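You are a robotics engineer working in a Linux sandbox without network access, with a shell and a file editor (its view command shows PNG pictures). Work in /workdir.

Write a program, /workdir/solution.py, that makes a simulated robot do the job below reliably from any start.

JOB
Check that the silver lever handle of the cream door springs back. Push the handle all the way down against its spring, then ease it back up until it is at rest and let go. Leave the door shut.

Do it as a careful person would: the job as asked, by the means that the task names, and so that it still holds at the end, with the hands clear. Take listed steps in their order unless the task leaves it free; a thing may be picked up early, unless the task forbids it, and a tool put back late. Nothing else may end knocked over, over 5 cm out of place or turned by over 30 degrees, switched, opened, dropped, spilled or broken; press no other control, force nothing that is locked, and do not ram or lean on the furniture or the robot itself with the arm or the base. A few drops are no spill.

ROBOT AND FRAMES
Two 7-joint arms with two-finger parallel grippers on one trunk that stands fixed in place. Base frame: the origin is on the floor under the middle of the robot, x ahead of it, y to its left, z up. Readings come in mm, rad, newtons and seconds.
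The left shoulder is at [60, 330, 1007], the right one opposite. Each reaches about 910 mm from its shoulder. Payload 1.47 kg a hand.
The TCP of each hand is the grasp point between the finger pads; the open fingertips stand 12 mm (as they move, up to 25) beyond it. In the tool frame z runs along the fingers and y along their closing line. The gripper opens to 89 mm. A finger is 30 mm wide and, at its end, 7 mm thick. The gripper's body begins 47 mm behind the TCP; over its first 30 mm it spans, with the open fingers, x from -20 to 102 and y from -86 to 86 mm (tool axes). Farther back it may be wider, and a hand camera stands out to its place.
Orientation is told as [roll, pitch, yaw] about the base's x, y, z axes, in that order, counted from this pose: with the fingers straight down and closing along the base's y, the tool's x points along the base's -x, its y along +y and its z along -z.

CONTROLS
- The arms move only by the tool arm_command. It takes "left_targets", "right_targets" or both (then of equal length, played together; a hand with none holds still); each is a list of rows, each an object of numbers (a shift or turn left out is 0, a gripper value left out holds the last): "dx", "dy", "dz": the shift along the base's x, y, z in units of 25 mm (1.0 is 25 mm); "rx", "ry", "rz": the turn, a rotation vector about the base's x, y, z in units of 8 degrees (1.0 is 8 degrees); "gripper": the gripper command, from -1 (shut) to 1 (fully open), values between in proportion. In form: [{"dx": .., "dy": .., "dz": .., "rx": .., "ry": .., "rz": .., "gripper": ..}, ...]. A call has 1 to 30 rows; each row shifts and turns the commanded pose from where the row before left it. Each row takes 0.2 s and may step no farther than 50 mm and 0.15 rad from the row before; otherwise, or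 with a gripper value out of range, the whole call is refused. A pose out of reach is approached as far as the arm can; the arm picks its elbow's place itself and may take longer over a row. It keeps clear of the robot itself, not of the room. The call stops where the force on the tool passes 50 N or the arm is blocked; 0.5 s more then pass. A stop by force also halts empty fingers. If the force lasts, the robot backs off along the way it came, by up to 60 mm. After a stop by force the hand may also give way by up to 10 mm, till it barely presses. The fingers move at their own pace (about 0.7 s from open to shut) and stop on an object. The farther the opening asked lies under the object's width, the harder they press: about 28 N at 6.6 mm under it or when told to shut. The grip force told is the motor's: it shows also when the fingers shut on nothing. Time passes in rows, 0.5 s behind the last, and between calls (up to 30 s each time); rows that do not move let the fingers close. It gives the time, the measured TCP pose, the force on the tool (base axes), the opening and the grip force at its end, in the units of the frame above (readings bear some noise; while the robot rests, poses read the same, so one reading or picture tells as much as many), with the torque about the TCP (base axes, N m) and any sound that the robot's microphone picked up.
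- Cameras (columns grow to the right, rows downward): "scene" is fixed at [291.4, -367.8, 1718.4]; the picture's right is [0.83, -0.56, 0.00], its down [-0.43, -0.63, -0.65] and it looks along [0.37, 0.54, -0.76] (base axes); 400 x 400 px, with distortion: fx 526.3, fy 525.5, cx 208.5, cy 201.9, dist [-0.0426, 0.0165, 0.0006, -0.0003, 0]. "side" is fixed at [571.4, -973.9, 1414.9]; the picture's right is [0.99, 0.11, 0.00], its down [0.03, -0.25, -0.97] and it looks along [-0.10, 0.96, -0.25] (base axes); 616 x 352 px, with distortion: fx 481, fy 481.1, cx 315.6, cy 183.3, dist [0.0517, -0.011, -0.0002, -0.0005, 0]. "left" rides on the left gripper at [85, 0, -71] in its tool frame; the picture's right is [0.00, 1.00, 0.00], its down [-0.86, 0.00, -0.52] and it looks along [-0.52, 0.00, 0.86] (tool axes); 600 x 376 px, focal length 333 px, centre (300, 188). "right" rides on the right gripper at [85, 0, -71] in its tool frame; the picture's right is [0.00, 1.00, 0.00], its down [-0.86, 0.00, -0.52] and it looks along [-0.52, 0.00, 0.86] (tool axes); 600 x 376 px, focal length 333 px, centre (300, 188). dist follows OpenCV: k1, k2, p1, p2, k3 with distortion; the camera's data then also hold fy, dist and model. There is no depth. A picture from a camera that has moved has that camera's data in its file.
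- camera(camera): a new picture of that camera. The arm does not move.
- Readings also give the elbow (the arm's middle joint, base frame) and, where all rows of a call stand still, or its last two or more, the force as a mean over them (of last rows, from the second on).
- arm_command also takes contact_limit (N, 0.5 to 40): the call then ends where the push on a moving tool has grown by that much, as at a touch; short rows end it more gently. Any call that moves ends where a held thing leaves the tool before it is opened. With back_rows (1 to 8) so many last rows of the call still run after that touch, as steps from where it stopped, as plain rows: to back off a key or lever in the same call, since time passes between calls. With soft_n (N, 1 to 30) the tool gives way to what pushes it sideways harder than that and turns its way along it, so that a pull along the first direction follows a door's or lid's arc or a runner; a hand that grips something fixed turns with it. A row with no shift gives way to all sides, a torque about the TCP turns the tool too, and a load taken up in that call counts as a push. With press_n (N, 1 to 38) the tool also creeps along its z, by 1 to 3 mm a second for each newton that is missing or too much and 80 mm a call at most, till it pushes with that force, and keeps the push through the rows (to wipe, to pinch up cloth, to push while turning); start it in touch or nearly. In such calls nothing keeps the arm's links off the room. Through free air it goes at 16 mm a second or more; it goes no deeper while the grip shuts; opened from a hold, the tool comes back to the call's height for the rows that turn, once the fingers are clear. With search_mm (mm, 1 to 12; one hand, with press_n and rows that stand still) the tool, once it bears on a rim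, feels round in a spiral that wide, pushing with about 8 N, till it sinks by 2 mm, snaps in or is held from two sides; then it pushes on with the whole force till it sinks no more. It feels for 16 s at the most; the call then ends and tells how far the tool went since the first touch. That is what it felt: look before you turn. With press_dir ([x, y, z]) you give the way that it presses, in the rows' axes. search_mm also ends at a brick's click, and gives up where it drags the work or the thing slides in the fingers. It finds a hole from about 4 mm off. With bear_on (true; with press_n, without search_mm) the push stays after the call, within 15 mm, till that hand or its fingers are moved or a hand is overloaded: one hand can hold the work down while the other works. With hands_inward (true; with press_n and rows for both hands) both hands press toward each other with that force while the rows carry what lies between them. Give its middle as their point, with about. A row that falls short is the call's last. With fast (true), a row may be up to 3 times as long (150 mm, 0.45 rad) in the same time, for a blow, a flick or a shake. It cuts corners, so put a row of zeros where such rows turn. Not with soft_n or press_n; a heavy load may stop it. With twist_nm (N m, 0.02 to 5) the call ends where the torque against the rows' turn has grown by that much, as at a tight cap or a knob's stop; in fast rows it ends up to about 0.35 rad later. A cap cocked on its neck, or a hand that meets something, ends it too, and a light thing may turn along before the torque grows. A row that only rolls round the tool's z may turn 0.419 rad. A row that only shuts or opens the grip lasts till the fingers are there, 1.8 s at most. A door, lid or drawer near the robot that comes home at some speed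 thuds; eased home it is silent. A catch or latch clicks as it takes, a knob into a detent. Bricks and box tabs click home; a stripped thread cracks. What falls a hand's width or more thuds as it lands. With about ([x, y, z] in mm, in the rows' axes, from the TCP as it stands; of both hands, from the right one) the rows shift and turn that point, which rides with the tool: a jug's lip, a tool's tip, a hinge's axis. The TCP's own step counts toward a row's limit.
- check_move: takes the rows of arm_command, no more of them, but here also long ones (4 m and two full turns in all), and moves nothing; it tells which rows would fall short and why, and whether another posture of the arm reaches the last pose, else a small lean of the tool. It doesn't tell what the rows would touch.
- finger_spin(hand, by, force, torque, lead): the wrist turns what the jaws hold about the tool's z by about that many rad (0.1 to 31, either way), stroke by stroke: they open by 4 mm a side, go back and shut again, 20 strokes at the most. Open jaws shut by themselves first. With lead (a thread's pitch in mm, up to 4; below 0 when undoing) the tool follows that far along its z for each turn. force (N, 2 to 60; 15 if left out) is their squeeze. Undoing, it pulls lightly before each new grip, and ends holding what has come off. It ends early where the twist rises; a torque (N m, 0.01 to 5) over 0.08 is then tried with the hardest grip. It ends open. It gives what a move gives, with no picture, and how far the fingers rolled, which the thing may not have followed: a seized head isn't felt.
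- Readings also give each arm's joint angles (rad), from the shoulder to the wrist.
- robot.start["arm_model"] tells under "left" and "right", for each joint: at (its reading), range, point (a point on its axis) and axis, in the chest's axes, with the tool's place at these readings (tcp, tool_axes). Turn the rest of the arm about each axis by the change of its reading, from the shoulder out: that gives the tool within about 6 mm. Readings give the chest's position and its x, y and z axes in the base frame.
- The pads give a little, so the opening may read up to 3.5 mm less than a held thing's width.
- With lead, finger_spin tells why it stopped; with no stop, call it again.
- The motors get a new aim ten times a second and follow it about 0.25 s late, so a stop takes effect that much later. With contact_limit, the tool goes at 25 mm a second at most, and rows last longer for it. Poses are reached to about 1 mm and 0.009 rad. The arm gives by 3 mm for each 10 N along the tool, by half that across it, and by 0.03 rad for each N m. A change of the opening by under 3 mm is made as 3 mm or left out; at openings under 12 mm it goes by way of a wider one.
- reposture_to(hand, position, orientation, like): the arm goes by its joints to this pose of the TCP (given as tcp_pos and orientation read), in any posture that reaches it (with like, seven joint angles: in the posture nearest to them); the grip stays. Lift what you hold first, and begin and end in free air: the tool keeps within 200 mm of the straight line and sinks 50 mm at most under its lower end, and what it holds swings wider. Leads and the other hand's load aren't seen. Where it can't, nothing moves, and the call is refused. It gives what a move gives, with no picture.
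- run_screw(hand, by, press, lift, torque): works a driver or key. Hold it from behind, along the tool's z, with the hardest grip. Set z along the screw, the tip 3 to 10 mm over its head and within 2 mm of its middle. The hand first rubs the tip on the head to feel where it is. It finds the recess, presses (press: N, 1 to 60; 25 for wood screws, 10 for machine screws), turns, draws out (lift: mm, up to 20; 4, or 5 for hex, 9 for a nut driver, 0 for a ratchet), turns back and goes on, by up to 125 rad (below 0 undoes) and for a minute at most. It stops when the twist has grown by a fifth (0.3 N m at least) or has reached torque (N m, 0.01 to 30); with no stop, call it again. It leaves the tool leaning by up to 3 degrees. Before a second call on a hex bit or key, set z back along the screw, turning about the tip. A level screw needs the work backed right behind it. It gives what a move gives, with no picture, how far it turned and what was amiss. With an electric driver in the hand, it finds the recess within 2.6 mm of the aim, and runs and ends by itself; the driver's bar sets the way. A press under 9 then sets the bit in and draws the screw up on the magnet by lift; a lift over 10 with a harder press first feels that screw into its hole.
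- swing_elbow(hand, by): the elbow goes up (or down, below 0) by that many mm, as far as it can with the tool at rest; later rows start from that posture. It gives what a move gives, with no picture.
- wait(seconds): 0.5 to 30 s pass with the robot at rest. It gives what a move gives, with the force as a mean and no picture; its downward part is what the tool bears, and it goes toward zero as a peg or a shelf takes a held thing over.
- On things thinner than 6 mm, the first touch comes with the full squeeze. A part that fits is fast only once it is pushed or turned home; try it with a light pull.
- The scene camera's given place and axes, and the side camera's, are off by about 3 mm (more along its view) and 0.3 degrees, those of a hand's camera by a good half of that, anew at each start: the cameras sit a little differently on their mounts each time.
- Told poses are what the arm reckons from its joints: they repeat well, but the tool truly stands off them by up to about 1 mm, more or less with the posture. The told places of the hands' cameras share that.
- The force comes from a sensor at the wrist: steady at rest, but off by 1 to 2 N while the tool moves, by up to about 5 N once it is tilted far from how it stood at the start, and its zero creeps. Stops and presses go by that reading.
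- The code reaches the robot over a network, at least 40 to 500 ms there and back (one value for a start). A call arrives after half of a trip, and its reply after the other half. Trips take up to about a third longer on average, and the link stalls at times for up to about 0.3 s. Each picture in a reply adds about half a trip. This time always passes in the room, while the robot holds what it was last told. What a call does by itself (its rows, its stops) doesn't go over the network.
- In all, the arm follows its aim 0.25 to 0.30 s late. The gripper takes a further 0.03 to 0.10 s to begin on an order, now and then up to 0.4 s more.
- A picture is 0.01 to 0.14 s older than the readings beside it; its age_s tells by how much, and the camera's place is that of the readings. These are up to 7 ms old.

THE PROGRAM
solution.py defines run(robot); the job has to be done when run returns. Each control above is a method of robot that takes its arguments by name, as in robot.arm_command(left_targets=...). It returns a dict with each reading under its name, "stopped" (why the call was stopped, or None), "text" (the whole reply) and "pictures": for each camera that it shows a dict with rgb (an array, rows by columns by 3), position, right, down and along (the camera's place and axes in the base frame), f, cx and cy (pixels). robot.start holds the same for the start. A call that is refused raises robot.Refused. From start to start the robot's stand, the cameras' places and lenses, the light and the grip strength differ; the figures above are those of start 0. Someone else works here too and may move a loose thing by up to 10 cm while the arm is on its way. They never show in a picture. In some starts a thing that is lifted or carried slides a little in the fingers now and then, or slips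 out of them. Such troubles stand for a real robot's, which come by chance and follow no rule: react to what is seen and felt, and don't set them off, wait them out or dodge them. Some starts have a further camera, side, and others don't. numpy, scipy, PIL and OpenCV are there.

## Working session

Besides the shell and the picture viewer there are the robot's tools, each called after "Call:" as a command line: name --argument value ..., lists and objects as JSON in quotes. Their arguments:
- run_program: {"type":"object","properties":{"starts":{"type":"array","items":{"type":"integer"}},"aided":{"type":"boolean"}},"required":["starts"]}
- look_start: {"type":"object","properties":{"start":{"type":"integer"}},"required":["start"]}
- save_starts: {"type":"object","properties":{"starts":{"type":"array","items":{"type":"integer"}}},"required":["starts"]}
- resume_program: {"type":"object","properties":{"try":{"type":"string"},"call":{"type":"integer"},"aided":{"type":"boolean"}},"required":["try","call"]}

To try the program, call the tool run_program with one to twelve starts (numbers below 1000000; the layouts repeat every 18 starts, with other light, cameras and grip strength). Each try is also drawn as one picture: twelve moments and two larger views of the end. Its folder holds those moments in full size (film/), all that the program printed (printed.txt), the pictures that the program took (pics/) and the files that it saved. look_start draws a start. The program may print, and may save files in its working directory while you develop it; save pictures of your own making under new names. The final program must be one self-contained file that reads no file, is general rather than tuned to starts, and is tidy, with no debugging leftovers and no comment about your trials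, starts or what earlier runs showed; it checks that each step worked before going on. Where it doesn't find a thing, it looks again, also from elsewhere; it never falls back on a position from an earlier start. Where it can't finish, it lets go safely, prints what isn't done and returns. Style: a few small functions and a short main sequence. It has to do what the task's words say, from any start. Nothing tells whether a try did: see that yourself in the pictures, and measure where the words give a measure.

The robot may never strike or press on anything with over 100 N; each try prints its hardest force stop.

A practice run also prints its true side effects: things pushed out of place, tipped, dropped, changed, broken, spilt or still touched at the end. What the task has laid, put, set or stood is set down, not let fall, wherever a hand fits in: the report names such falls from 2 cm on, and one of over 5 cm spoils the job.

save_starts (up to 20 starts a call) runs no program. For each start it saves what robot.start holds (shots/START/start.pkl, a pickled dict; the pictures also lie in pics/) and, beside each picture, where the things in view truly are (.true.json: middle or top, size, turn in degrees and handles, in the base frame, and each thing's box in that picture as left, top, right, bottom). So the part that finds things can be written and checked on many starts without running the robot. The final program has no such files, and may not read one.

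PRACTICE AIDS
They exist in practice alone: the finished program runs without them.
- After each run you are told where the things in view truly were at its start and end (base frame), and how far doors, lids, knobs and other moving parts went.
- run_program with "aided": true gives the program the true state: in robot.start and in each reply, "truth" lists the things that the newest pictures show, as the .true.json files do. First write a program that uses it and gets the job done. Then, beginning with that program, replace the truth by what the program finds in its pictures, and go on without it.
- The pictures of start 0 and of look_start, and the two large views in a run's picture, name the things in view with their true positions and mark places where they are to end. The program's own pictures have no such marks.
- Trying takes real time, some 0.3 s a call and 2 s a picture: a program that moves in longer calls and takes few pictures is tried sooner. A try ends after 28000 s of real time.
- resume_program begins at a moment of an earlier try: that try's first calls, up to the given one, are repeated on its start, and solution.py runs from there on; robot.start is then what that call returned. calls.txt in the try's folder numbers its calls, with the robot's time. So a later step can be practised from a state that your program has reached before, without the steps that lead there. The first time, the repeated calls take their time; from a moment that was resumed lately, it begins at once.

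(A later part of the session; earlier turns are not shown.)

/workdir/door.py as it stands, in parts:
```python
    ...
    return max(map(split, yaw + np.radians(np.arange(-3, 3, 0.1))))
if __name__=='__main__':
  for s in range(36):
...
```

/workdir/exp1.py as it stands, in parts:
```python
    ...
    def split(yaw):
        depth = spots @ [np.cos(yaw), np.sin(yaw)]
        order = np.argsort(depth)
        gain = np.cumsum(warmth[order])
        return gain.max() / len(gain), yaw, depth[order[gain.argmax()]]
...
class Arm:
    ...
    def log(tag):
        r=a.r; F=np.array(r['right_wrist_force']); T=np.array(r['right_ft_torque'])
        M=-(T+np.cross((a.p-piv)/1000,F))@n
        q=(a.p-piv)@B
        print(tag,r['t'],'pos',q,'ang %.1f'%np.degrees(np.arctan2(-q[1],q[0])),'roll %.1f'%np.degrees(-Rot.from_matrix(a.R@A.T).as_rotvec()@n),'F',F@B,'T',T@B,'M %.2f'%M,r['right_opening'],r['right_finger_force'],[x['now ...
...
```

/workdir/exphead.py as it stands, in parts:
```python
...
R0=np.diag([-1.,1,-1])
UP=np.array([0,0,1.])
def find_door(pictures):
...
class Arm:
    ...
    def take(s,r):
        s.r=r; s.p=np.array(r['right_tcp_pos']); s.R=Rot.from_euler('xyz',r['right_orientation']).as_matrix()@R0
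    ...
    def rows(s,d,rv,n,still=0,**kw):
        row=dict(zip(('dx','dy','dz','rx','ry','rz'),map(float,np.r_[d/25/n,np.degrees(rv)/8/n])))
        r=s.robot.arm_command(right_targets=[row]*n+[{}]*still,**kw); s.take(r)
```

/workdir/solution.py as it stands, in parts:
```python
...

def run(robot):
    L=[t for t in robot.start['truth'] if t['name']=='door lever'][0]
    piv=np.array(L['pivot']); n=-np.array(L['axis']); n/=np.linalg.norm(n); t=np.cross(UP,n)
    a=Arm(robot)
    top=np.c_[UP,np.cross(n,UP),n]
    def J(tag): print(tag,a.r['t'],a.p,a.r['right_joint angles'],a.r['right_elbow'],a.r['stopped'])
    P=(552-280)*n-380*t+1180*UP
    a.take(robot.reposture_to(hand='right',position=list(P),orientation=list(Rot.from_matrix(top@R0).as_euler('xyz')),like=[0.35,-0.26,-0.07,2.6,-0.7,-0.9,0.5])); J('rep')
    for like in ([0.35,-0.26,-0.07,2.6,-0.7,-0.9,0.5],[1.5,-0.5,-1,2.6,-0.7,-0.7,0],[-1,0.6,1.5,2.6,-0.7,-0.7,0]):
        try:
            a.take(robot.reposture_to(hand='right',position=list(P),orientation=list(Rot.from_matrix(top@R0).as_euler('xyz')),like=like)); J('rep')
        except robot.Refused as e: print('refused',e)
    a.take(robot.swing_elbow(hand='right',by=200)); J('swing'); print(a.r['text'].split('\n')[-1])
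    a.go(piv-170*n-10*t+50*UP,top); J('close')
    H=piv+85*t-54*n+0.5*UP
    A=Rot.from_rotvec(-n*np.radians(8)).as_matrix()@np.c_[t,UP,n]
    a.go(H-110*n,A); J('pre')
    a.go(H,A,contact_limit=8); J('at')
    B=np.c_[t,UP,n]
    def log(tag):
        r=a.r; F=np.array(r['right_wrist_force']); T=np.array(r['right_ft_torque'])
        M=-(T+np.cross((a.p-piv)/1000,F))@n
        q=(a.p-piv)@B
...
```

Call:
run_program --starts '[3]' --aided true

```text
start 3: the program ran to its end; ended at 216 s after 75 calls; force stops 0; side effects: none; picture: runs/006_start3/film.png
truly, at the start (base frame, mm): door lever middle [679.0, 130.0, 1021.0], turned to -0.0 degrees (shut 0.0, open 40.0); door middle [475.0, 334.0, 999.0], turned to 0.0 degrees (shut 0.0, open 100.0)
truly, at the end (base frame, mm): door lever middle [679.0, 129.0, 1021.0], turned to -0.0 degrees (shut 0.0, open 40.0); door middle [475.0, 333.0, 999.0], turned to 0.1 degrees (shut 0.0, open 100.0)
truly, parts that move: door lever turns from 0 (shut) to 40 (open) degrees: -0 at the start, -0 to 30.2 on the way, -0 at the end; door turns from 0 (shut) to 100 (open) degrees: 0 at the start, 0 to 0.1 on the way, 0.1 at the end
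one
shut 26.8 ang -0.3 Fn -2.9 M 0.33 [-0.0, 0.0] None []
lean 28.2 ang -0.3 Fn -5.7 M 0.15 [-0.0, -0.0] None []
  near 34.9 ang 3.3 Fn -5.5 M -0.11 [3.4, -0.0] None []
home 5.62 deg/s 36.3 ang -0.1 Fn -6.5 M 0.27 [-0.0, -0.0] None ['heard: thud']
  near 43.0 ang 3.6 Fn -6.5 M -0.09 [3.8, -0.0] None []
home 2.81 deg/s 45.2 ang -0.1 Fn -6.2 M 0.30 [-0.0, -0.0] None ['heard: thud']
  near 52.0 ang 3.3 Fn -3.8 M -0.05 [3.5, -0.0] None []
home 1.50 deg/s 55.6 ang -0.1 Fn -2.8 M 0.46 [-0.0, -0.0] None ['heard: thud']
  near 62.5 ang 3.5 Fn -5.2 M -0.14 [3.7, -0.0] None []
home 0.75 deg/s 69.0 ang -0.2 Fn -5.7 M 0.34 [-0.0, -0.0] None []
  near 75.8 ang 3.1 Fn -5.0 M -0.04 [3.4, -0.0] None []
home 0.37 deg/s 82.4 ang 1.2 Fn -3.4 M -0.10 [1.4, -0.0] None []
home 0.37 deg/s 89.0 ang -0.3 Fn -2.5 M 0.30 [-0.0, 0.0] None []
  near 95.9 ang 3.6 Fn -2.5 M -0.18 [3.8, 0.0] None []
home 5.62 deg/s 97.3 ang -0.1 Fn -5.7 M 0.49 [-0.0, -0.0] None ['heard: thud']
  near 104.1 ang 3.3 Fn -3.7 M -0.07 [3.6, -0.0] None []
home 2.81 deg/s 106.3 ang -0.3 Fn -3.1 M 0.58 [-0.0, 0.0] None ['heard: thud']
  near 113.0 ang 3.4 Fn -2.1 M -0.13 [3.7, 0.0] None []
home 1.50 deg/s 116.6 ang -0.2 Fn -3.3 M 0.10 [-0.0, 0.0] None []
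  near 123.3 ang 3.8 Fn -1.8 M -0.15 [4.0, 0.0] None []
home 0.75 deg/s 129.9 ang -0.1 Fn -3.3 M 0.43 [-0.0, 0.1] None []
  near 136.8 ang 3.2 Fn -2.1 M -0.16 [3.5, 0.0] None []
home 0.37 deg/s 143.4 ang 1.5 Fn -2.5 M -0.10 [1.7, 0.0] None []
home 0.37 deg/s 150.0 ang -0.4 Fn -2.6 M 0.18 [-0.0, 0.0] None []
  near 156.7 ang 3.7 Fn -2.3 M -0.21 [4.0, 0.0] None []
home 5.62 deg/s 158.1 ang -0.4 Fn -3.5 M -0.06 [0.0, 0.0] None ['heard: thud']
  near 164.9 ang 4.0 Fn -2.8 M -0.14 [4.2, 0.0] None []
home 2.81 deg/s 167.1 ang -0.3 Fn -3.6 M -0.12 [-0.0, 0.0] None ['heard: thud']
  near 173.8 ang 3.8 Fn -2.3 M -0.26 [4.2, 0.0] None []
home 1.50 deg/s 177.4 ang -0.3 Fn -3.3 M -0.09 [-0.0, 0.0] None ['heard: thud']
  near 184.3 ang 3.8 Fn -2.1 M -0.23 [4.0, 0.0] None []
home 0.75 deg/s 190.9 ang -0.5 Fn -3.3 M -0.04 [-0.0, 0.0] None []
  near 197.7 ang 3.8 Fn -2.9 M -0.16 [4.2, 0.0] None []
home 0.37 deg/s 204.3 ang 1.5 Fn -1.8 M -0.12 [2.0, 0.1] None []
home 0.37 deg/s 210.9 ang -0.5 Fn -2.0 M 0.02 [-0.0, 0.1] None []
end 211.7 [ 598.   109.3 1020.2] [0.464, 0.658, 0.19, 1.998, -0.197, -1.065, -1.744] [252.0, -223.0, 1206.9] None
open 214.8 ang -0.1 Fn -3.3 M 0.01 [-0.0, 0.1] None []
go 216.4 [ 2.37 -3.94  1.1 ] [0.414, 0.421, 0.166, 2.438, -0.227, -1.267, -1.714] None
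```

```bash
cd /workdir; head -32 runs/006_start3/printed.txt | cut -c1-200
```

```text
<frozen runpy>:88: UserWarning: Gimbal lock detected. Setting third angle to zero since it is not possible to uniquely determine all angles.
rep 5.5 [ 460.8  -76.7 1179.8] [-1.288, -0.881, 1.077, 2.536, -0.756, -1.52, 1.246] [46.2, -115.0, 1212.0] None
rep 8.0 [ 461.1  -75.8 1179.6] [0.316, -0.305, -0.089, 2.676, -0.719, -0.925, 0.457] [25.0, -346.0, 1302.1] None
rep 9.8 [ 460.8  -77.  1179.8] [1.189, -0.504, -0.77, 2.74, -0.433, -0.737, -0.028] [53.0, -444.1, 1282.0] None
rep 12.4 [ 461.6  -76.5 1179.7] [-0.515, -0.37, 0.62, 2.628, -0.801, -1.096, 0.721] [18.0, -271.1, 1296.0] None
swing 13.6 [ 460.9  -76.5 1180.6] [-0.215, -0.325, 0.367, 2.646, -0.782, -1.023, 0.623] [17.9, -302.0, 1300.1] None
chest axes: [[1.0, 0.0, 0.0], [0.0, 1.0, 0.0], [0.0, 0.0, 1.0]]
go 15.6 [ 0.14  0.38 -1.  ] [-0.129, 0.377, 0.461, 2.344, -0.543, -1.098, 0.084] None
close 15.6 [ 580.   -38.9 1069. ] [-0.129, 0.377, 0.461, 2.344, -0.543, -1.098, 0.084] [212.9, -326.2, 1262.1] None
go 19.8 [-0.33 -1.44  0.  ] [0.394, 0.433, 0.195, 2.436, -0.222, -1.281, -1.733] None
pre 19.8 [ 516.6   30.7 1020.5] [0.394, 0.433, 0.195, 2.436, -0.222, -1.281, -1.733] [212.9, -254.9, 1251.2] None
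go 24.8 [ 0.29 -0.22  0.2 ] [0.459, 0.653, 0.204, 2.009, -0.185, -1.068, -1.745] None
at 24.8 [ 595.   109.7 1020.7] [0.459, 0.653, 0.204, 2.009, -0.185, -1.068, -1.745] [250.9, -222.9, 1208.0] None
shut 26.8 ang -0.3 Fn -2.9 M 0.33 [-0.0, 0.0] None []
lean 28.2 ang -0.3 Fn -5.7 M 0.15 [-0.0, -0.0] None []
  near 34.9 ang 3.3 Fn -5.5 M -0.11 [3.4, -0.0] None []
home 5.62 deg/s 36.3 ang -0.1 Fn -6.5 M 0.27 [-0.0, -0.0] None ['heard: thud']
  near 43.0 ang 3.6 Fn -6.5 M -0.09 [3.8, -0.0] None []
home 2.81 deg/s 45.2 ang -0.1 Fn -6.2 M 0.30 [-0.0, -0.0] None ['heard: thud']
  near 52.0 ang 3.3 Fn -3.8 M -0.05 [3.5, -0.0] None []
home 1.50 deg/s 55.6 ang -0.1 Fn -2.8 M 0.46 [-0.0, -0.0] None ['heard: thud']
  near 62.5 ang 3.5 Fn -5.2 M -0.14 [3.7, -0.0] None []
home 0.75 deg/s 69.0 ang -0.2 Fn -5.7 M 0.34 [-0.0, -0.0] None []
  near 75.8 ang 3.1 Fn -5.0 M -0.04 [3.4, -0.0] None []
home 0.37 deg/s 82.4 ang 1.2 Fn -3.4 M -0.10 [1.4, -0.0] None []
home 0.37 deg/s 89.0 ang -0.3 Fn -2.5 M 0.30 [-0.0, 0.0] None []
  near 95.9 ang 3.6 Fn -2.5 M -0.18 [3.8, 0.0] None []
home 5.62 deg/s 97.3 ang -0.1 Fn -5.7 M 0.49 [-0.0, -0.0] None ['heard: thud']
  near 104.1 ang 3.3 Fn -3.7 M -0.07 [3.6, -0.0] None []
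home 2.81 deg/s 106.3 ang -0.3 Fn -3.1 M 0.58 [-0.0, 0.0] None ['heard: thud']
  near 113.0 ang 3.4 Fn -2.1 M -0.13 [3.7, 0.0] None []
home 1.50 deg/s 116.6 ang -0.2 Fn -3.3 M 0.10 [-0.0, 0.0] None []
```

```bash
cd /workdir; python - <<'E'
head=open('exphead.py').read()
body='''
def run(robot):
    a=Arm(robot); n=np.array([1,1,0])/2**.5; t=np.cross(UP,n)
    top=np.c_[UP,np.cross(n,UP),n]
    def J(tag): print(tag,a.r['t'],a.p,a.r['right_joint angles'],a.r['right_elbow'],a.r['stopped'])
    p0=list(a.p); q0=robot.start['right_joint angles']
    for D,z,pitch,roll,like in ((300,1200,10,0,[0.3,-0.3,0,2.6,-0.7,-0.7,0.5]),(300,1200,10,0,[1.2,-0.5,-0.8,2.6,-0.4,-0.6,0]),(250,1150,10,0,[0.3,0,0,2.5,-0.6,-0.7,0.4]),(250,1150,10,0,[1.2,-0.3,-0.8,2.5,-0.4,-0.6,0]),(280,1180,20,0,[0.6,-0.3,-0.3,2.5,-0.6,-0.5,0.3]),(280,1150,10,-90,[0.6,-0.3,-0.3,2.5,-0.6,-0.7,-1.3])):
        R=Rot.from_rotvec(t*np.radians(pitch)).as_matrix()@Rot.from_rotvec(n*np.radians(roll)).as_matrix()@top
        P=(552-D)*n-380*t+z*UP
        try:
            a.take(robot.reposture_to(hand='right',position=list(P),orientation=list(Rot.from_matrix(R@R0).as_euler('xyz')),like=like)); J('rep %s'%((D,z,pitch,roll,like),))
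            a.take(robot.swing_elbow(hand='right',by=200)); J('   swing')
            a.take(robot.reposture_to(hand='right',position=p0,orientation=[0,0,0],like=q0)); J('   back')
        except robot.Refused as e: print('refused',e)
'''
open('solution.py','w').write(head+body)
E
```

```text
(no output)
```

Call:
run_program --starts '[3,4]' --aided true

```text
start 3: the program ran to its end; ended at 56 s after 18 calls; force stops 0; side effects: none; picture: runs/007_start3/film.png
truly, at the start (base frame, mm): door lever middle [679.0, 130.0, 1021.0], turned to -0.0 degrees (shut 0.0, open 40.0); door middle [475.0, 334.0, 999.0], turned to 0.0 degrees (shut 0.0, open 100.0)
truly, at the end (base frame, mm): door lever middle [679.0, 130.0, 1021.0], turned to -0.0 degrees (shut 0.0, open 40.0); door middle [475.0, 334.0, 999.0], turned to 0.0 degrees (shut 0.0, open 100.0)
truly, parts that move: door lever turns from 0 (shut) to 40 (open) degrees: -0 at the start, -0 to -0 on the way, -0 at the end; door turns from 0 (shut) to 100 (open) degrees: 0 at the start, 0 to 0 on the way, 0 at the end
rep (300, 1200, 10, 0, [0.3, -0.3, 0, 2.6, -0.7, -0.7, 0.5]) 5.0 [ 446.5  -90.7 1200. ] [-0.003, -0.457, 0.051, 2.498, -1.3, -0.773, 1.073] [-21.8, -327.0, 1293.0] None
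   swing 5.9 [ 446.5  -90.5 1200.1] [-0.003, -0.457, 0.051, 2.498, -1.3, -0.771, 1.073] [-21.8, -327.0, 1293.0] None
   back 10.8 [ 379.6  -96.3 1210.8] [0.757, -0.164, -0.108, 1.506, -0.016, 1.801, -2.494] [66.1, -331.9, 1305.0] None
rep (300, 1200, 10, 0, [1.2, -0.5, -0.8, 2.6, -0.4, -0.6, 0]) 15.4 [ 446.8  -90.6 1200.3] [0.429, -0.492, -0.286, 2.525, -1.292, -0.59, 0.96] [-19.1, -382.9, 1289.0] None
   swing 16.3 [ 446.9  -90.6 1200.4] [0.429, -0.49, -0.286, 2.524, -1.293, -0.588, 0.963] [-19.1, -382.9, 1289.0] None
   back 20.9 [ 379.2  -96.4 1210.9] [0.761, -0.168, -0.11, 1.508, -0.016, 1.799, -2.491] [66.1, -332.0, 1304.9] None
rep (250, 1150, 10, 0, [0.3, 0, 0, 2.5, -0.6, -0.7, 0.4]) 25.2 [ 482.5  -55.4 1149.7] [0.3, -0.26, -0.066, 2.567, -0.873, -0.735, 0.6] [37.9, -340.9, 1304.0] None
   swing 26.1 [ 482.6  -55.3 1150.1] [0.302, -0.26, -0.066, 2.566, -0.874, -0.733, 0.6] [37.9, -340.9, 1304.0] None
   back 30.7 [ 379.3  -96.2 1210.7] [0.607, -0.168, 0.021, 1.511, 0.003, 1.796, -2.512] [62.0, -327.1, 1305.0] None
rep (250, 1150, 10, 0, [1.2, -0.3, -0.8, 2.5, -0.4, -0.6, 0]) 34.1 [ 482.2  -55.  1150.6] [1.559, -0.648, -0.864, 2.676, 0.199, -0.511, -0.644] [98.0, -479.9, 1261.1] None
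   swing 35.7 [ 482.4  -55.  1150.2] [0.956, -0.349, -0.606, 2.62, -0.667, -0.6, 0.293] [49.7, -396.0, 1297.0] None
   back 39.6 [ 379.1  -96.1 1211.1] [0.714, -0.166, -0.068, 1.506, -0.012, 1.799, -2.501] [65.0, -331.0, 1304.9] None
rep (280, 1180, 20, 0, [0.6, -0.3, -0.3, 2.5, -0.6, -0.5, 0.3]) 43.1 [ 460.7  -76.  1180.2] [1.073, -0.691, -0.539, 2.618, -0.26, -0.056, -0.105] [11.0, -477.0, 1260.9] None
   swing 45.1 [ 460.7  -76.1 1180.6] [0.813, -0.618, -0.124, 2.515, 1.103, 0.047, -1.197] [-23.2, -427.0, 1275.9] None
   back 47.8 [ 379.3  -96.4 1210.5] [0.709, -0.168, -0.066, 1.511, -0.009, 1.796, -2.501] [64.1, -331.0, 1304.9] None
rep (280, 1150, 10, -90, [0.6, -0.3, -0.3, 2.5, -0.6, -0.7, -1.3]) 51.4 [ 461.1  -76.7 1150. ] [0.658, -0.401, -0.415, 2.676, -0.852, -0.639, -1.101] [16.9, -389.9, 1295.9] None
   swing 52.3 [ 461.3  -76.6 1149.9] [0.66, -0.401, -0.415, 2.674, -0.852, -0.637, -1.1] [17.8, -390.0, 1295.9] None
   back 55.8 [ 378.6  -96.3 1210.4] [0.723, -0.166, -0.073, 1.51, -0.016, 1.799, -2.496] [64.8, -331.0, 1305.0] None

start 4: the program ran to its end; ended at 54 s after 18 calls; force stops 0; side effects: none; picture: runs/007_start4/film.png
truly, at the start (base frame, mm): door lever middle [750.0, 59.0, 1021.0], turned to -0.0 degrees (shut 0.0, open 40.0); door middle [546.0, 263.0, 999.0], turned to 0.0 degrees (shut 0.0, open 100.0)
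truly, at the end (base frame, mm): door lever middle [750.0, 59.0, 1021.0], turned to -0.0 degrees (shut 0.0, open 40.0); door middle [546.0, 263.0, 999.0], turned to 0.0 degrees (shut 0.0, open 100.0)
truly, parts that move: door lever turns from 0 (shut) to 40 (open) degrees: -0 at the start, -0 to -0 on the way, -0 at the end; door turns from 0 (shut) to 100 (open) degrees: 0 at the start, 0 to 0 on the way, 0 at the end
rep (300, 1200, 10, 0, [0.3, -0.3, 0, 2.6, -0.7, -0.7, 0.5]) 4.9 [ 447.1  -90.9 1200. ] [-0.014, -0.457, 0.059, 2.494, -1.302, -0.77, 1.079] [-21.9, -325.9, 1292.9] None
   swing 5.8 [ 447.2  -90.8 1200.2] [-0.014, -0.457, 0.059, 2.494, -1.302, -0.77, 1.077] [-21.9, -325.9, 1292.9] None
   back 10.4 [ 349.8 -175.3 1154.2] [1.072, -0.508, -0.393, 1.93, -0.188, 1.686, -2.436] [29.9, -427.0, 1287.0] None
rep (300, 1200, 10, 0, [1.2, -0.5, -0.8, 2.6, -0.4, -0.6, 0]) 15.0 [ 447.   -90.5 1199.8] [0.419, -0.487, -0.279, 2.527, -1.285, -0.597, 0.958] [-19.0, -381.0, 1289.2] None
   swing 15.8 [ 447.   -90.1 1199.6] [0.419, -0.487, -0.278, 2.527, -1.285, -0.597, 0.958] [-19.0, -381.1, 1290.0] None
   back 20.4 [ 349.9 -175.2 1154.4] [1.105, -0.517, -0.412, 1.932, -0.201, 1.686, -2.423] [33.0, -432.2, 1285.0] None
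rep (250, 1150, 10, 0, [0.3, 0, 0, 2.5, -0.6, -0.7, 0.4]) 24.5 [ 482.2  -55.  1149.5] [0.293, -0.262, -0.054, 2.573, -0.859, -0.731, 0.59] [37.2, -340.2, 1303.9] None
   swing 25.4 [ 482.2  -55.1 1150.2] [0.293, -0.262, -0.054, 2.571, -0.86, -0.731, 0.59] [35.9, -339.9, 1303.9] None
   back 29.6 [ 350.1 -175.4 1153.7] [1.072, -0.511, -0.393, 1.936, -0.19, 1.681, -2.438] [29.0, -427.9, 1285.9] None
rep (250, 1150, 10, 0, [1.2, -0.3, -0.8, 2.5, -0.4, -0.6, 0]) 32.8 [ 482.2  -55.3 1149.6] [1.559, -0.646, -0.86, 2.676, 0.208, -0.513, -0.649] [98.1, -479.8, 1261.0] None
   swing 34.4 [ 482.5  -55.  1149.9] [0.942, -0.347, -0.593, 2.618, -0.674, -0.597, 0.305] [49.0, -395.1, 1297.2] None
   back 38.2 [ 349.6 -175.5 1154.2] [1.1, -0.517, -0.41, 1.932, -0.201, 1.686, -2.428] [32.0, -430.9, 1284.9] None
rep (280, 1180, 20, 0, [0.6, -0.3, -0.3, 2.5, -0.6, -0.5, 0.3]) 41.6 [ 461.4  -76.9 1179.8] [1.084, -0.695, -0.552, 2.616, -0.262, -0.051, -0.113] [13.2, -478.0, 1261.0] None
   swing 43.5 [ 460.9  -76.8 1180.1] [0.805, -0.618, -0.119, 2.513, 1.114, 0.058, -1.206] [-24.4, -426.1, 1276.1] None
   back 46.1 [ 349.9 -175.8 1154.3] [1.087, -0.511, -0.401, 1.93, -0.195, 1.688, -2.433] [30.9, -429.0, 1285.9] None
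rep (280, 1150, 10, -90, [0.6, -0.3, -0.3, 2.5, -0.6, -0.7, -1.3]) 49.5 [ 461.2  -76.1 1149.9] [0.635, -0.396, -0.394, 2.674, -0.85, -0.646, -1.094] [17.0, -386.9, 1296.1] None
   swing 50.3 [ 461.3  -76.  1150. ] [0.637, -0.396, -0.394, 2.674, -0.852, -0.646, -1.094] [17.0, -386.9, 1296.1] None
   back 53.7 [ 349.4 -174.9 1154.1] [1.107, -0.518, -0.412, 1.932, -0.201, 1.688, -2.428] [33.2, -432.0, 1284.9] None
```

```bash
cd /workdir; python - <<'E'
head=open('exphead.py').read()
body='''
def run(robot):
    L=[t for t in robot.start['truth'] if t['name']=='door lever'][0]
    piv=np.array(L['pivot']); n=-np.array(L['axis']); n/=np.linalg.norm(n); t=np.cross(UP,n)
    a=Arm(robot); pics=[]
    def shot(): pics.append(robot.camera(camera='right')['pictures']['right'])
    _,yaw,D=find_door([robot.start['pictures'][c] for c in ('left','right')])
    m=np.array([np.cos(yaw),np.sin(yaw),0]); u=np.cross(UP,m)
    top=Rot.from_rotvec(u*np.radians(10)).as_matrix()@np.c_[UP,np.cross(m,UP),m]
    P=(D-270)*m+(a.p@u)*u+1160*UP
    a.take(robot.reposture_to(hand='right',position=list(P),orientation=list(Rot.from_matrix(top@R0).as_euler('xyz')),like=[0.3,-0.3,0,2.6,-0.8,-0.7,0.6]))
    j=[a.r['right_joint angles']]
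    shot()
    rng=np.random.default_rng(int(abs(robot.start['right_tcp_pos'][2])*10))
    e=piv+rng.normal(0,3,3)
    a.rows(e-150*m-10*u+50*UP-a.p,np.zeros(3),12); shot()
    H=e+85*u-54*m
    A=Rot.from_rotvec(-m*np.radians(8)).as_matrix()@np.c_[u,UP,m]
    a.rows(H-80*m-a.p,Rot.from_matrix(A@a.R.T).as_rotvec(),16); shot()
    print(j,a.r['right_joint angles'])
    pickle.dump((pics,L,(yaw,D)),open('views.pkl','wb'))
'''
open('solution.py','w').write(head+body)
E
```

```text
(no output)
```

Call:
run_program --starts '[0,1,2,5,6,7,9,10,11,21,25,30]' --aided true

```text
start 0: the program ran to its end; ended at 15 s after 6 calls; force stops 0; side effects: none; picture: runs/008_start0/film.png
truly, at the start (base frame, mm): door lever middle [679.0, 130.0, 1021.0], turned to -0.0 degrees (shut 0.0, open 40.0); door middle [475.0, 334.0, 999.0], turned to 0.0 degrees (shut 0.0, open 100.0)
truly, at the end (base frame, mm): door lever middle [679.0, 130.0, 1021.0], turned to -0.0 degrees (shut 0.0, open 40.0); door middle [475.0, 334.0, 999.0], turned to 0.0 degrees (shut 0.0, open 100.0)
truly, parts that move: door lever turns from 0 (shut) to 40 (open) degrees: -0 at the start, -0 to -0 on the way, -0 at the end; door turns from 0 (shut) to 100 (open) degrees: 0 at the start, 0 to 0 on the way, 0 at the end
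[[0.316, -0.372, -0.073, 2.623, -0.892, -0.672, 0.641]] [0.806, 0.501, -0.229, 2.309, -0.171, -1.248, -1.548]

start 1: the program ran to its end; ended at 13 s after 6 calls; force stops 0; side effects: none; picture: runs/008_start1/film.png
truly, at the start (base frame, mm): door lever middle [750.0, 59.0, 1021.0], turned to -0.0 degrees (shut 0.0, open 40.0); door middle [546.0, 263.0, 999.0], turned to 0.0 degrees (shut 0.0, open 100.0)
truly, at the end (base frame, mm): door lever middle [750.0, 59.0, 1021.0], turned to -0.0 degrees (shut 0.0, open 40.0); door middle [546.0, 263.0, 999.0], turned to 0.0 degrees (shut 0.0, open 100.0)
truly, parts that move: door lever turns from 0 (shut) to 40 (open) degrees: -0 at the start, -0 to -0 on the way, -0 at the end; door turns from 0 (shut) to 100 (open) degrees: 0 at the start, 0 to 0 on the way, 0 at the end
[[0.316, -0.38, -0.084, 2.63, -0.911, -0.677, 0.649]] [0.688, 0.588, -0.405, 2.162, -0.435, -1.269, -1.333]

start 2: the program ran to its end; ended at 14 s after 6 calls; force stops 0; side effects: none; picture: runs/008_start2/film.png
truly, at the start (base frame, mm): door lever middle [715.0, 94.0, 1021.0], turned to -0.0 degrees (shut 0.0, open 40.0); door middle [511.0, 298.0, 999.0], turned to 0.0 degrees (shut 0.0, open 100.0)
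truly, at the end (base frame, mm): door lever middle [715.0, 94.0, 1021.0], turned to -0.0 degrees (shut 0.0, open 40.0); door middle [511.0, 298.0, 999.0], turned to 0.0 degrees (shut 0.0, open 100.0)
truly, parts that move: door lever turns from 0 (shut) to 40 (open) degrees: -0 at the start, -0 to -0 on the way, -0 at the end; door turns from 0 (shut) to 100 (open) degrees: 0 at the start, 0 to 0 on the way, 0 at the end
[[0.309, -0.375, -0.103, 2.627, -0.939, -0.691, 0.658]] [0.764, 0.546, -0.337, 2.26, -0.298, -1.279, -1.445]

start 5: the program ran to its end; ended at 12 s after 6 calls; force stops 0; side effects: none; picture: runs/008_start5/film.png
truly, at the start (base frame, mm): door lever middle [715.0, 94.0, 1021.0], turned to -0.0 degrees (shut 0.0, open 40.0); door middle [511.0, 298.0, 999.0], turned to 0.0 degrees (shut 0.0, open 100.0)
truly, at the end (base frame, mm): door lever middle [715.0, 94.0, 1021.0], turned to -0.0 degrees (shut 0.0, open 40.0); door middle [511.0, 298.0, 999.0], turned to 0.0 degrees (shut 0.0, open 100.0)
truly, parts that move: door lever turns from 0 (shut) to 40 (open) degrees: -0 at the start, -0 to -0 on the way, -0 at the end; door turns from 0 (shut) to 100 (open) degrees: 0 at the start, 0 to 0 on the way, 0 at the end
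[[0.319, -0.368, -0.093, 2.621, -0.909, -0.679, 0.644]] [0.764, 0.529, -0.332, 2.251, -0.302, -1.257, -1.436]

start 6: the program ran to its end; ended at 12 s after 6 calls; force stops 0; side effects: none; picture: runs/008_start6/film.png
truly, at the start (base frame, mm): door lever middle [679.0, 130.0, 1021.0], turned to -0.0 degrees (shut 0.0, open 40.0); door middle [475.0, 334.0, 999.0], turned to 0.0 degrees (shut 0.0, open 100.0)
truly, at the end (base frame, mm): door lever middle [679.0, 130.0, 1021.0], turned to -0.0 degrees (shut 0.0, open 40.0); door middle [475.0, 334.0, 999.0], turned to 0.0 degrees (shut 0.0, open 100.0)
truly, parts that move: door lever turns from 0 (shut) to 40 (open) degrees: -0 at the start, -0 to -0 on the way, -0 at the end; door turns from 0 (shut) to 100 (open) degrees: 0 at the start, 0 to 0 on the way, 0 at the end
[[0.326, -0.422, -0.002, 2.676, -0.78, -0.648, 0.585]] [0.785, 0.497, -0.209, 2.297, -0.176, -1.237, -1.55]

start 7: the program ran to its end; ended at 14 s after 6 calls; force stops 0; side effects: none; picture: runs/008_start7/film.png
truly, at the start (base frame, mm): door lever middle [750.0, 59.0, 1021.0], turned to -0.0 degrees (shut 0.0, open 40.0); door middle [546.0, 263.0, 999.0], turned to 0.0 degrees (shut 0.0, open 100.0)
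truly, at the end (base frame, mm): door lever middle [750.0, 59.0, 1021.0], turned to -0.0 degrees (shut 0.0, open 40.0); door middle [546.0, 263.0, 999.0], turned to 0.0 degrees (shut 0.0, open 100.0)
truly, parts that move: door lever turns from 0 (shut) to 40 (open) degrees: -0 at the start, -0 to -0 on the way, -0 at the end; door turns from 0 (shut) to 100 (open) degrees: 0 at the start, 0 to 0 on the way, 0 at the end
[[0.305, -0.386, -0.056, 2.639, -0.874, -0.672, 0.628]] [0.679, 0.602, -0.429, 2.15, -0.457, -1.279, -1.307]

start 9: the program ran to its end; ended at 12 s after 6 calls; force stops 0; side effects: none; picture: runs/008_start9/film.png
truly, at the start (base frame, mm): door lever middle [679.0, 130.0, 1021.0], turned to -0.0 degrees (shut 0.0, open 40.0); door middle [475.0, 334.0, 999.0], turned to 0.0 degrees (shut 0.0, open 100.0)
truly, at the end (base frame, mm): door lever middle [679.0, 130.0, 1021.0], turned to -0.0 degrees (shut 0.0, open 40.0); door middle [475.0, 334.0, 999.0], turned to 0.0 degrees (shut 0.0, open 100.0)
truly, parts that move: door lever turns from 0 (shut) to 40 (open) degrees: -0 at the start, -0 to -0 on the way, -0 at the end; door turns from 0 (shut) to 100 (open) degrees: 0 at the start, 0 to 0 on the way, 0 at the end
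[[0.309, -0.41, -0.049, 2.655, -0.873, -0.663, 0.637]] [0.784, 0.503, -0.199, 2.32, -0.164, -1.26, -1.564]

start 10: the program ran to its end; ended at 12 s after 6 calls; force stops 0; side effects: none; picture: runs/008_start10/film.png
truly, at the start (base frame, mm): door lever middle [750.0, 59.0, 1021.0], turned to -0.0 degrees (shut 0.0, open 40.0); door middle [546.0, 263.0, 999.0], turned to 0.0 degrees (shut 0.0, open 100.0)
truly, at the end (base frame, mm): door lever middle [750.0, 59.0, 1021.0], turned to -0.0 degrees (shut 0.0, open 40.0); door middle [546.0, 263.0, 999.0], turned to 0.0 degrees (shut 0.0, open 100.0)
truly, parts that move: door lever turns from 0 (shut) to 40 (open) degrees: -0 at the start, -0 to -0 on the way, -0 at the end; door turns from 0 (shut) to 100 (open) degrees: 0 at the start, 0 to 0 on the way, 0 at the end
[[0.304, -0.342, -0.112, 2.594, -0.951, -0.698, 0.668]] [0.682, 0.578, -0.4, 2.194, -0.429, -1.285, -1.342]

start 11: the program ran to its end; ended at 13 s after 6 calls; force stops 0; side effects: none; picture: runs/008_start11/film.png
truly, at the start (base frame, mm): door lever middle [715.0, 94.0, 1021.0], turned to -0.0 degrees (shut 0.0, open 40.0); door middle [511.0, 298.0, 999.0], turned to 0.0 degrees (shut 0.0, open 100.0)
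truly, at the end (base frame, mm): door lever middle [715.0, 94.0, 1021.0], turned to -0.0 degrees (shut 0.0, open 40.0); door middle [511.0, 298.0, 999.0], turned to 0.0 degrees (shut 0.0, open 100.0)
truly, parts that move: door lever turns from 0 (shut) to 40 (open) degrees: -0 at the start, -0 to -0 on the way, -0 at the end; door turns from 0 (shut) to 100 (open) degrees: 0 at the start, 0 to 0 on the way, 0 at the end
[[0.312, -0.358, -0.094, 2.613, -0.915, -0.684, 0.648]] [0.757, 0.564, -0.351, 2.236, -0.319, -1.278, -1.422]

start 21: the program ran to its end; ended at 14 s after 6 calls; force stops 0; side effects: none; picture: runs/008_start21/film.png
truly, at the start (base frame, mm): door lever middle [679.0, 130.0, 1021.0], turned to -0.0 degrees (shut 0.0, open 40.0); door middle [475.0, 334.0, 999.0], turned to 0.0 degrees (shut 0.0, open 100.0)
truly, at the end (base frame, mm): door lever middle [679.0, 130.0, 1021.0], turned to -0.0 degrees (shut 0.0, open 40.0); door middle [475.0, 334.0, 999.0], turned to 0.0 degrees (shut 0.0, open 100.0)
truly, parts that move: door lever turns from 0 (shut) to 40 (open) degrees: -0 at the start, -0 to -0 on the way, -0 at the end; door turns from 0 (shut) to 100 (open) degrees: 0 at the start, 0 to 0 on the way, 0 at the end
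[[0.349, -0.506, 0.206, 2.742, -0.49, -0.579, 0.482]] [0.709, 0.487, -0.126, 2.327, -0.185, -1.257, -1.597]

start 25: the program ran to its end; ended at 12 s after 6 calls; force stops 0; side effects: none; picture: runs/008_start25/film.png
truly, at the start (base frame, mm): door lever middle [750.0, 59.0, 1021.0], turned to -0.0 degrees (shut 0.0, open 40.0); door middle [546.0, 263.0, 999.0], turned to 0.0 degrees (shut 0.0, open 100.0)
truly, at the end (base frame, mm): door lever middle [750.0, 59.0, 1021.0], turned to -0.0 degrees (shut 0.0, open 40.0); door middle [546.0, 263.0, 999.0], turned to 0.0 degrees (shut 0.0, open 100.0)
truly, parts that move: door lever turns from 0 (shut) to 40 (open) degrees: -0 at the start, -0 to -0 on the way, -0 at the end; door turns from 0 (shut) to 100 (open) degrees: 0 at the start, 0 to 0 on the way, 0 at the end
[[0.353, -0.52, 0.164, 2.752, -0.553, -0.581, 0.511]] [0.623, 0.578, -0.356, 2.168, -0.466, -1.274, -1.351]

start 30: the program ran to its end; ended at 12 s after 6 calls; force stops 0; side effects: none; picture: runs/008_start30/film.png
truly, at the start (base frame, mm): door lever middle [750.0, 59.0, 1021.0], turned to -0.0 degrees (shut 0.0, open 40.0); door middle [546.0, 263.0, 999.0], turned to 0.0 degrees (shut 0.0, open 100.0)
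truly, at the end (base frame, mm): door lever middle [750.0, 59.0, 1021.0], turned to -0.0 degrees (shut 0.0, open 40.0); door middle [546.0, 263.0, 999.0], turned to 0.0 degrees (shut 0.0, open 100.0)
truly, parts that move: door lever turns from 0 (shut) to 40 (open) degrees: -0 at the start, -0 to -0 on the way, -0 at the end; door turns from 0 (shut) to 100 (open) degrees: 0 at the start, 0 to 0 on the way, 0 at the end
[[0.297, -0.358, -0.096, 2.606, -0.944, -0.693, 0.667]] [0.709, 0.627, -0.447, 2.121, -0.44, -1.274, -1.292]
```

```bash
cd /workdir; python - <<'E'
import pickle,glob,numpy as np
from PIL import Image
fs=sorted(glob.glob('runs/008*/views.pkl'))
M=Image.new('RGB',(1800,6*188))
for j,f in enumerate(fs):
    p,L,_=pickle.load(open(f,'rb'))
    for k,v in enumerate(p[:3]): M.paste(Image.fromarray(v['rgb']).resize((300,188),Image.LANCZOS),(j//6*900+k*300,j%6*188))
M.save('m.png')
E
```

```text
(no output)
```

View /workdir/m.png

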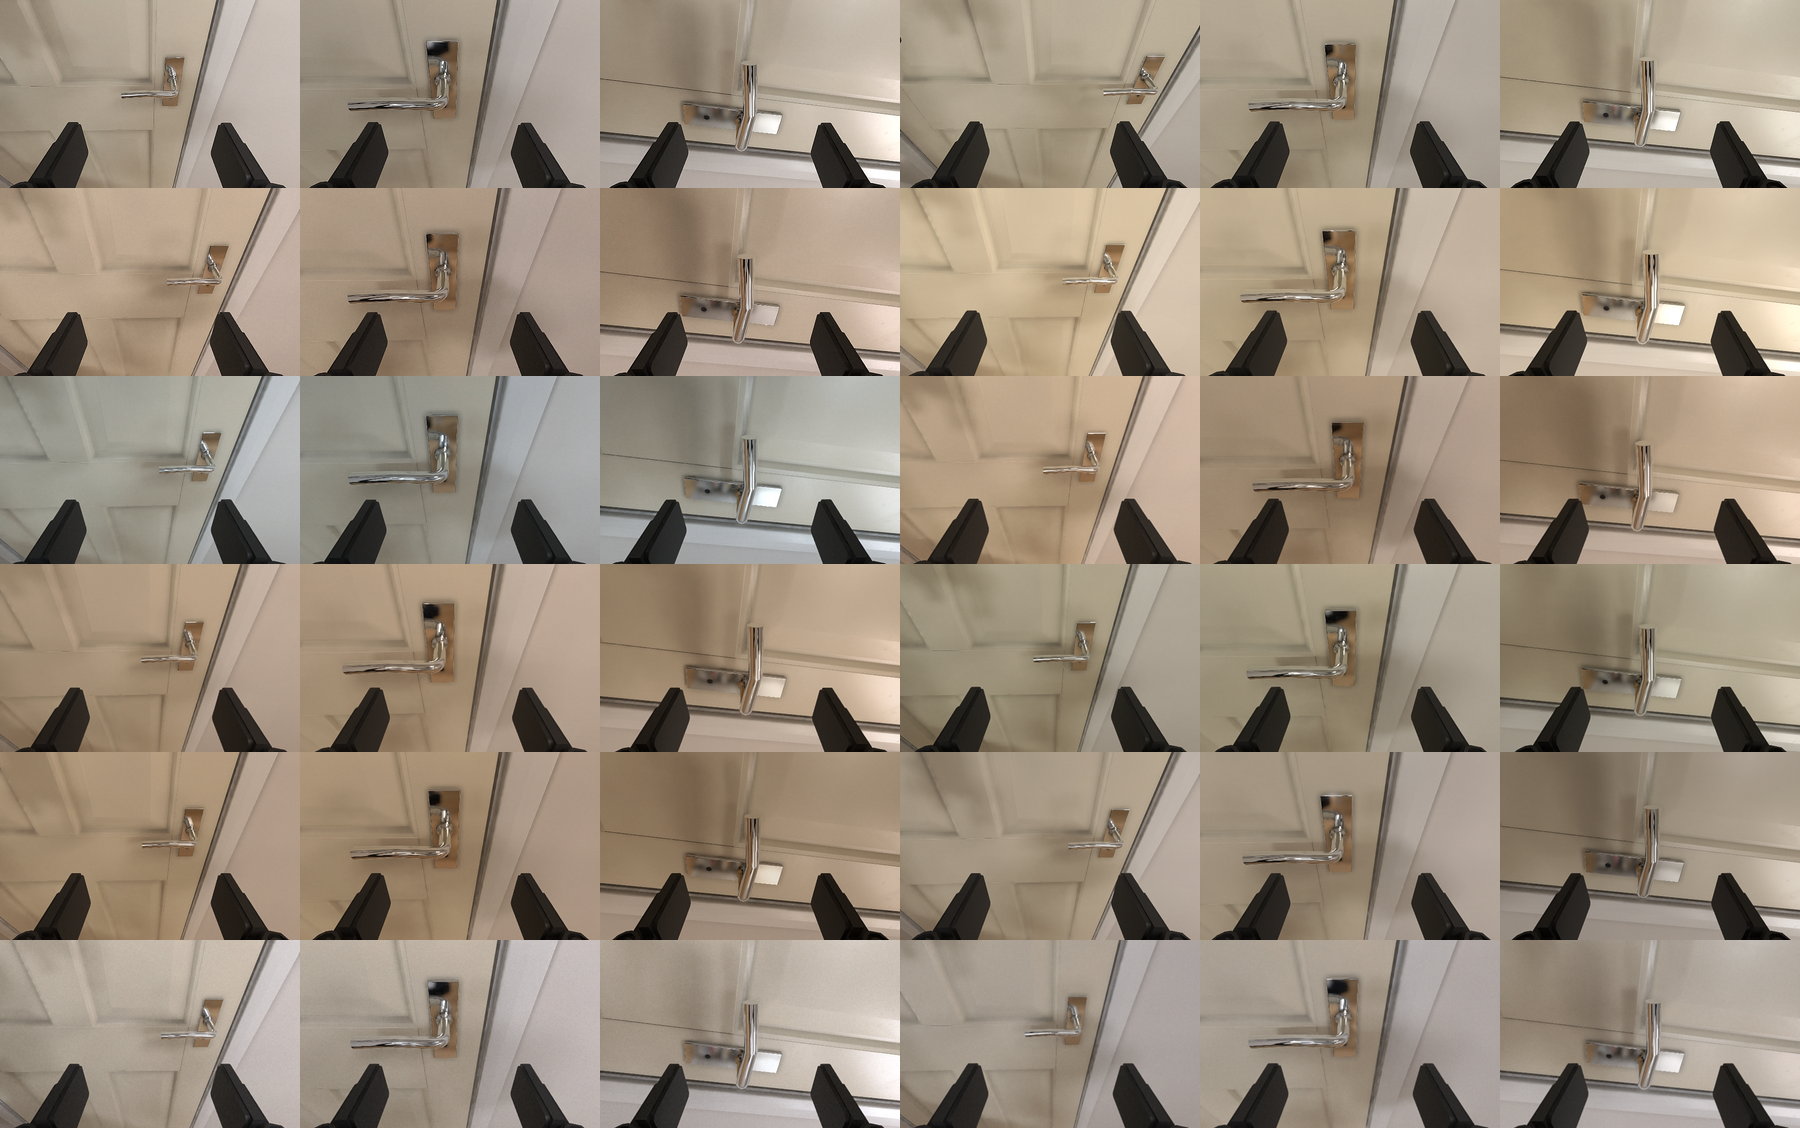

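```bash
cd /workdir; cat > find.py <<'E'
import pickle,glob,time,sys,numpy as np,cv2
from scipy.ndimage import map_coordinates
from scipy.optimize import minimize
from scipy.spatial.transform import Rotation
UP=np.array([0,0,1.])
def door_axes(yaw):
    inward=np.array([np.cos(yaw),np.sin(yaw),0.]); return np.array([np.cross(UP,inward),UP,inward])
def project(pic,points):
    d=points-pic['position']; z=d@pic['along']
    return pic['cy']+pic['f']*(d@pic['down'])/z, pic['cx']+pic['f']*(d@pic['right'])/z
def edge_maps(pic,yaw,blur,sat=0.04):
    img=cv2.GaussianBlur(np.log(pic['rgb'].astype(np.float32)+30),(0,0),blur)
    gy,gx=np.gradient(img*blur,axis=(0,1))
    row,col=np.indices(img.shape[:2])
    maps=[]
    for way in door_axes(yaw)[:2]:
        tx=pic['f']*(way@pic['right'])-(col-pic['cx'])*(way@pic['along'])
        ty=pic['f']*(way@pic['down'])-(row-pic['cy'])*(way@pic['along'])
        tx,ty=(np.stack([tx,ty])/np.hypot(tx,ty))[...,None]
        s=np.maximum(np.linalg.norm(gx*ty-gy*tx,axis=2)-np.linalg.norm(gx*tx+gy*ty,axis=2),0)
        maps.append(s/(s+sat))
    return maps
def line(a,b,k=10): return np.linspace(a,b,k)
def outline(w=20,top=56,bot=-90,d=-6,k=10):
    return [(0,line((-w+3,top,d),(w-3,top,d),k)),(0,line((-w+3,bot,d),(w-3,bot,d),k)),
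            (1,line((w,top-3,d),(w,bot+3,d),k)),(1,line((-w,top-3,d),(-w,bot+3,d),k))]
BAR=[(0,line((25,1,-58),(57,2.5,-58))),(0,line((57,2.5,-58),(110,-4,-58)))]
def match(pic,maps,parts,pivots,yaw):
    ax=door_axes(yaw)
    return np.array([map_coordinates(maps[k],project(pic,pivots[...,None,:]+pts@ax),order=1).mean(axis=-1) for k,pts in parts])
def search(pic,yaw,D):
    ax=door_axes(yaw); maps=edge_maps(pic,yaw,2.5)
    g=np.stack(np.meshgrid(pic['position']@ax[0]+np.arange(-450,450,4.),np.arange(800,1250,4.),D+np.array([-15,0,15.]),indexing='ij'),-1).reshape(-1,3)@ax
    sc=np.exp(np.log(match(pic,maps,outline(k=6)+BAR,g,yaw)+.01).mean(axis=0))
    b=g[sc.argmax()]; far=np.linalg.norm(g-b,axis=1)>60
    return b,sc.max(),sc[far].max()
def refine(pics,piv,yaw,parts,free=1,blurs=(4,2,1)):
    x=np.r_[piv,0.]
    for blur in blurs:
        maps=[edge_maps(p,yaw,blur) for p in pics]
        def cost(x): return -np.mean([match(p,m,parts,x[:3],yaw+free*np.radians(x[3])) for p,m in zip(pics,maps)])
        r=minimize(cost,x,method='Nelder-Mead',options=dict(initial_simplex=x+np.r_[np.zeros((1,4)),np.eye(4)*blur],xatol=.03,fatol=1e-4)); x=r.x
    return x[:3],yaw+free*np.radians(x[3]),np.array([match(p,m,parts+BAR,x[:3],yaw+free*np.radians(x[3])) for p,m in zip(pics,maps)])
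def load(pat='runs/00[58]*/views.pkl'):
    out=[]
    for f in sorted(glob.glob(pat)):
        p,L,(yaw,D)=pickle.load(open(f,'rb')); ax=door_axes(np.pi/4)
        t=np.round((np.array(L['pivot'])@ax[0]+428)/50)*50-428
        out.append((f.split('/')[1],p[:3],np.array([t,1020,552])@ax,yaw,D))
    return out
if __name__=='__main__':
  np.set_printoptions(precision=2,suppress=True,linewidth=200); ax=door_axes(np.pi/4)
  for name,p,true,yaw,D in load():
    t0=time.time(); b,s,s2=search(p[0],yaw,D); t1=time.time()
    c,y,q=refine(p,b,yaw,outline(k=24))
    print(name,(b-true)@ax.T,'%.2f %.2f'%(s,s2),(c-true)@ax.T,'%.2f'%np.degrees(y),q.mean(0),q.min(1),'%.1f %.1f'%(t1-t0,time.time()-t1))
E
python find.py
```

```text
005_start3 [ 4.33  4.   -6.2 ] 0.62 0.30 [-0.35  0.27  2.11] 42.38 [0.8  0.63 0.43 0.59 0.63 0.55] [0.29 0.39 0.41] 0.4 0.6
005_start4 [ 4.26  0.   -7.46] 0.65 0.33 [ 2.32 -1.45 -0.81] 44.21 [0.65 0.62 0.51 0.6  0.69 0.69] [0.45 0.25 0.59] 0.3 0.6
008_start0 [  2.89  12.   -15.59] 0.62 0.25 [0.31 0.81 2.64] 47.40 [0.76 0.57 0.48 0.46 0.6  0.73] [0.43 0.51 0.37] 0.3 0.6
008_start1 [ 7.32  0.   -4.8 ] 0.58 0.28 [ 1.31  1.09 -0.21] 42.81 [0.69 0.56 0.5  0.49 0.54 0.5 ] [0.4  0.41 0.46] 0.3 0.5
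008_start10 [ 5.38  0.   -1.78] 0.62 0.27 [3.74 2.15 1.85] 44.27 [0.76 0.44 0.44 0.49 0.59 0.51] [0.39 0.39 0.05] 0.3 0.6
008_start11 [  5.31   8.   -16.69] 0.59 0.30 [-0.62  0.36 -0.18] 46.52 [0.79 0.55 0.42 0.51 0.71 0.66] [0.31 0.48 0.34] 0.3 0.6
008_start2 [ 2.8   4.   -7.24] 0.63 0.31 [-0.55  0.05  3.1 ] 42.58 [0.82 0.55 0.47 0.49 0.61 0.56] [0.41 0.37 0.29] 0.3 0.5
008_start21 [  8.5    8.   -16.22] 0.60 0.27 [-0.05 -0.11  1.68] 37.03 [0.74 0.48 0.48 0.45 0.48 0.47] [0.46 0.34 0.3 ] 0.3 0.5
008_start25 [10.92  4.   -7.38] 0.65 0.27 [1.26 0.5  1.94] 43.26 [0.75 0.52 0.55 0.54 0.66 0.63] [0.48 0.38 0.34] 0.3 0.5
008_start30 [ 11.21  16.   -18.69] 0.61 0.26 [2.76 1.71 1.99] 43.21 [0.77 0.5  0.53 0.5  0.69 0.55] [0.45 0.43 0.25] 0.3 0.5
008_start5 [ 1.71  0.   -2.54] 0.65 0.30 [-0.25  0.86  1.83] 44.88 [0.85 0.51 0.45 0.45 0.57 0.59] [0.43 0.39 0.3 ] 0.3 0.6
008_start6 [ 2.1  0.  -2.3] 0.60 0.32 [1.19 0.35 1.02] 42.68 [0.78 0.45 0.48 0.43 0.58 0.56] [0.41 0.39 0.27] 0.3 0.6
008_start7 [ 6.09  0.   -4.35] 0.61 0.27 [0.03 0.68 2.99] 43.06 [0.71 0.56 0.49 0.54 0.61 0.55] [0.4  0.43 0.48] 0.3 0.5
008_start9 [-0.7  -4.    8.36] 0.58 0.31 [ 1.06 -0.12  0.09] 46.94 [0.8  0.49 0.44 0.44 0.64 0.76] [0.37 0.36 0.32] 0.3 0.5
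```

```bash
cd /workdir; cat > ov.py <<'E'
from find import *
from PIL import Image
ax=door_axes(np.pi/4); rows=[]
D=load('runs/008*/views.pkl')
for name,p,true,yaw,_ in [D[2],D[7]]:
    r=[]
    for v in p:
        s=2.6
        a,b=np.meshgrid(np.arange(45,-45,-1/s/1.3),np.arange(70,-105,-1/s))
        P=true+np.stack([a,b,0*a-6],-1)@ax
        y,x=project(v,P)
        im=cv2.remap(v['rgb'],x.astype('f'),y.astype('f'),cv2.INTER_CUBIC)
        for u,z in ((20,56),(-20,56),(20,-90),(-20,-90),(0,-56),(20,30),(-20,30),(20,-40),(-20,-40)): cv2.drawMarker(im,(int((45-u)*s*1.3+.5),int((70-z)*s+.5)),(0,255,0),markerSize=7)
        r.append(im)
    rows.append(np.hstack(r))
Image.fromarray(np.hstack(rows)).save('m.png')
E
python ov.py
```

```text
(no output)
```

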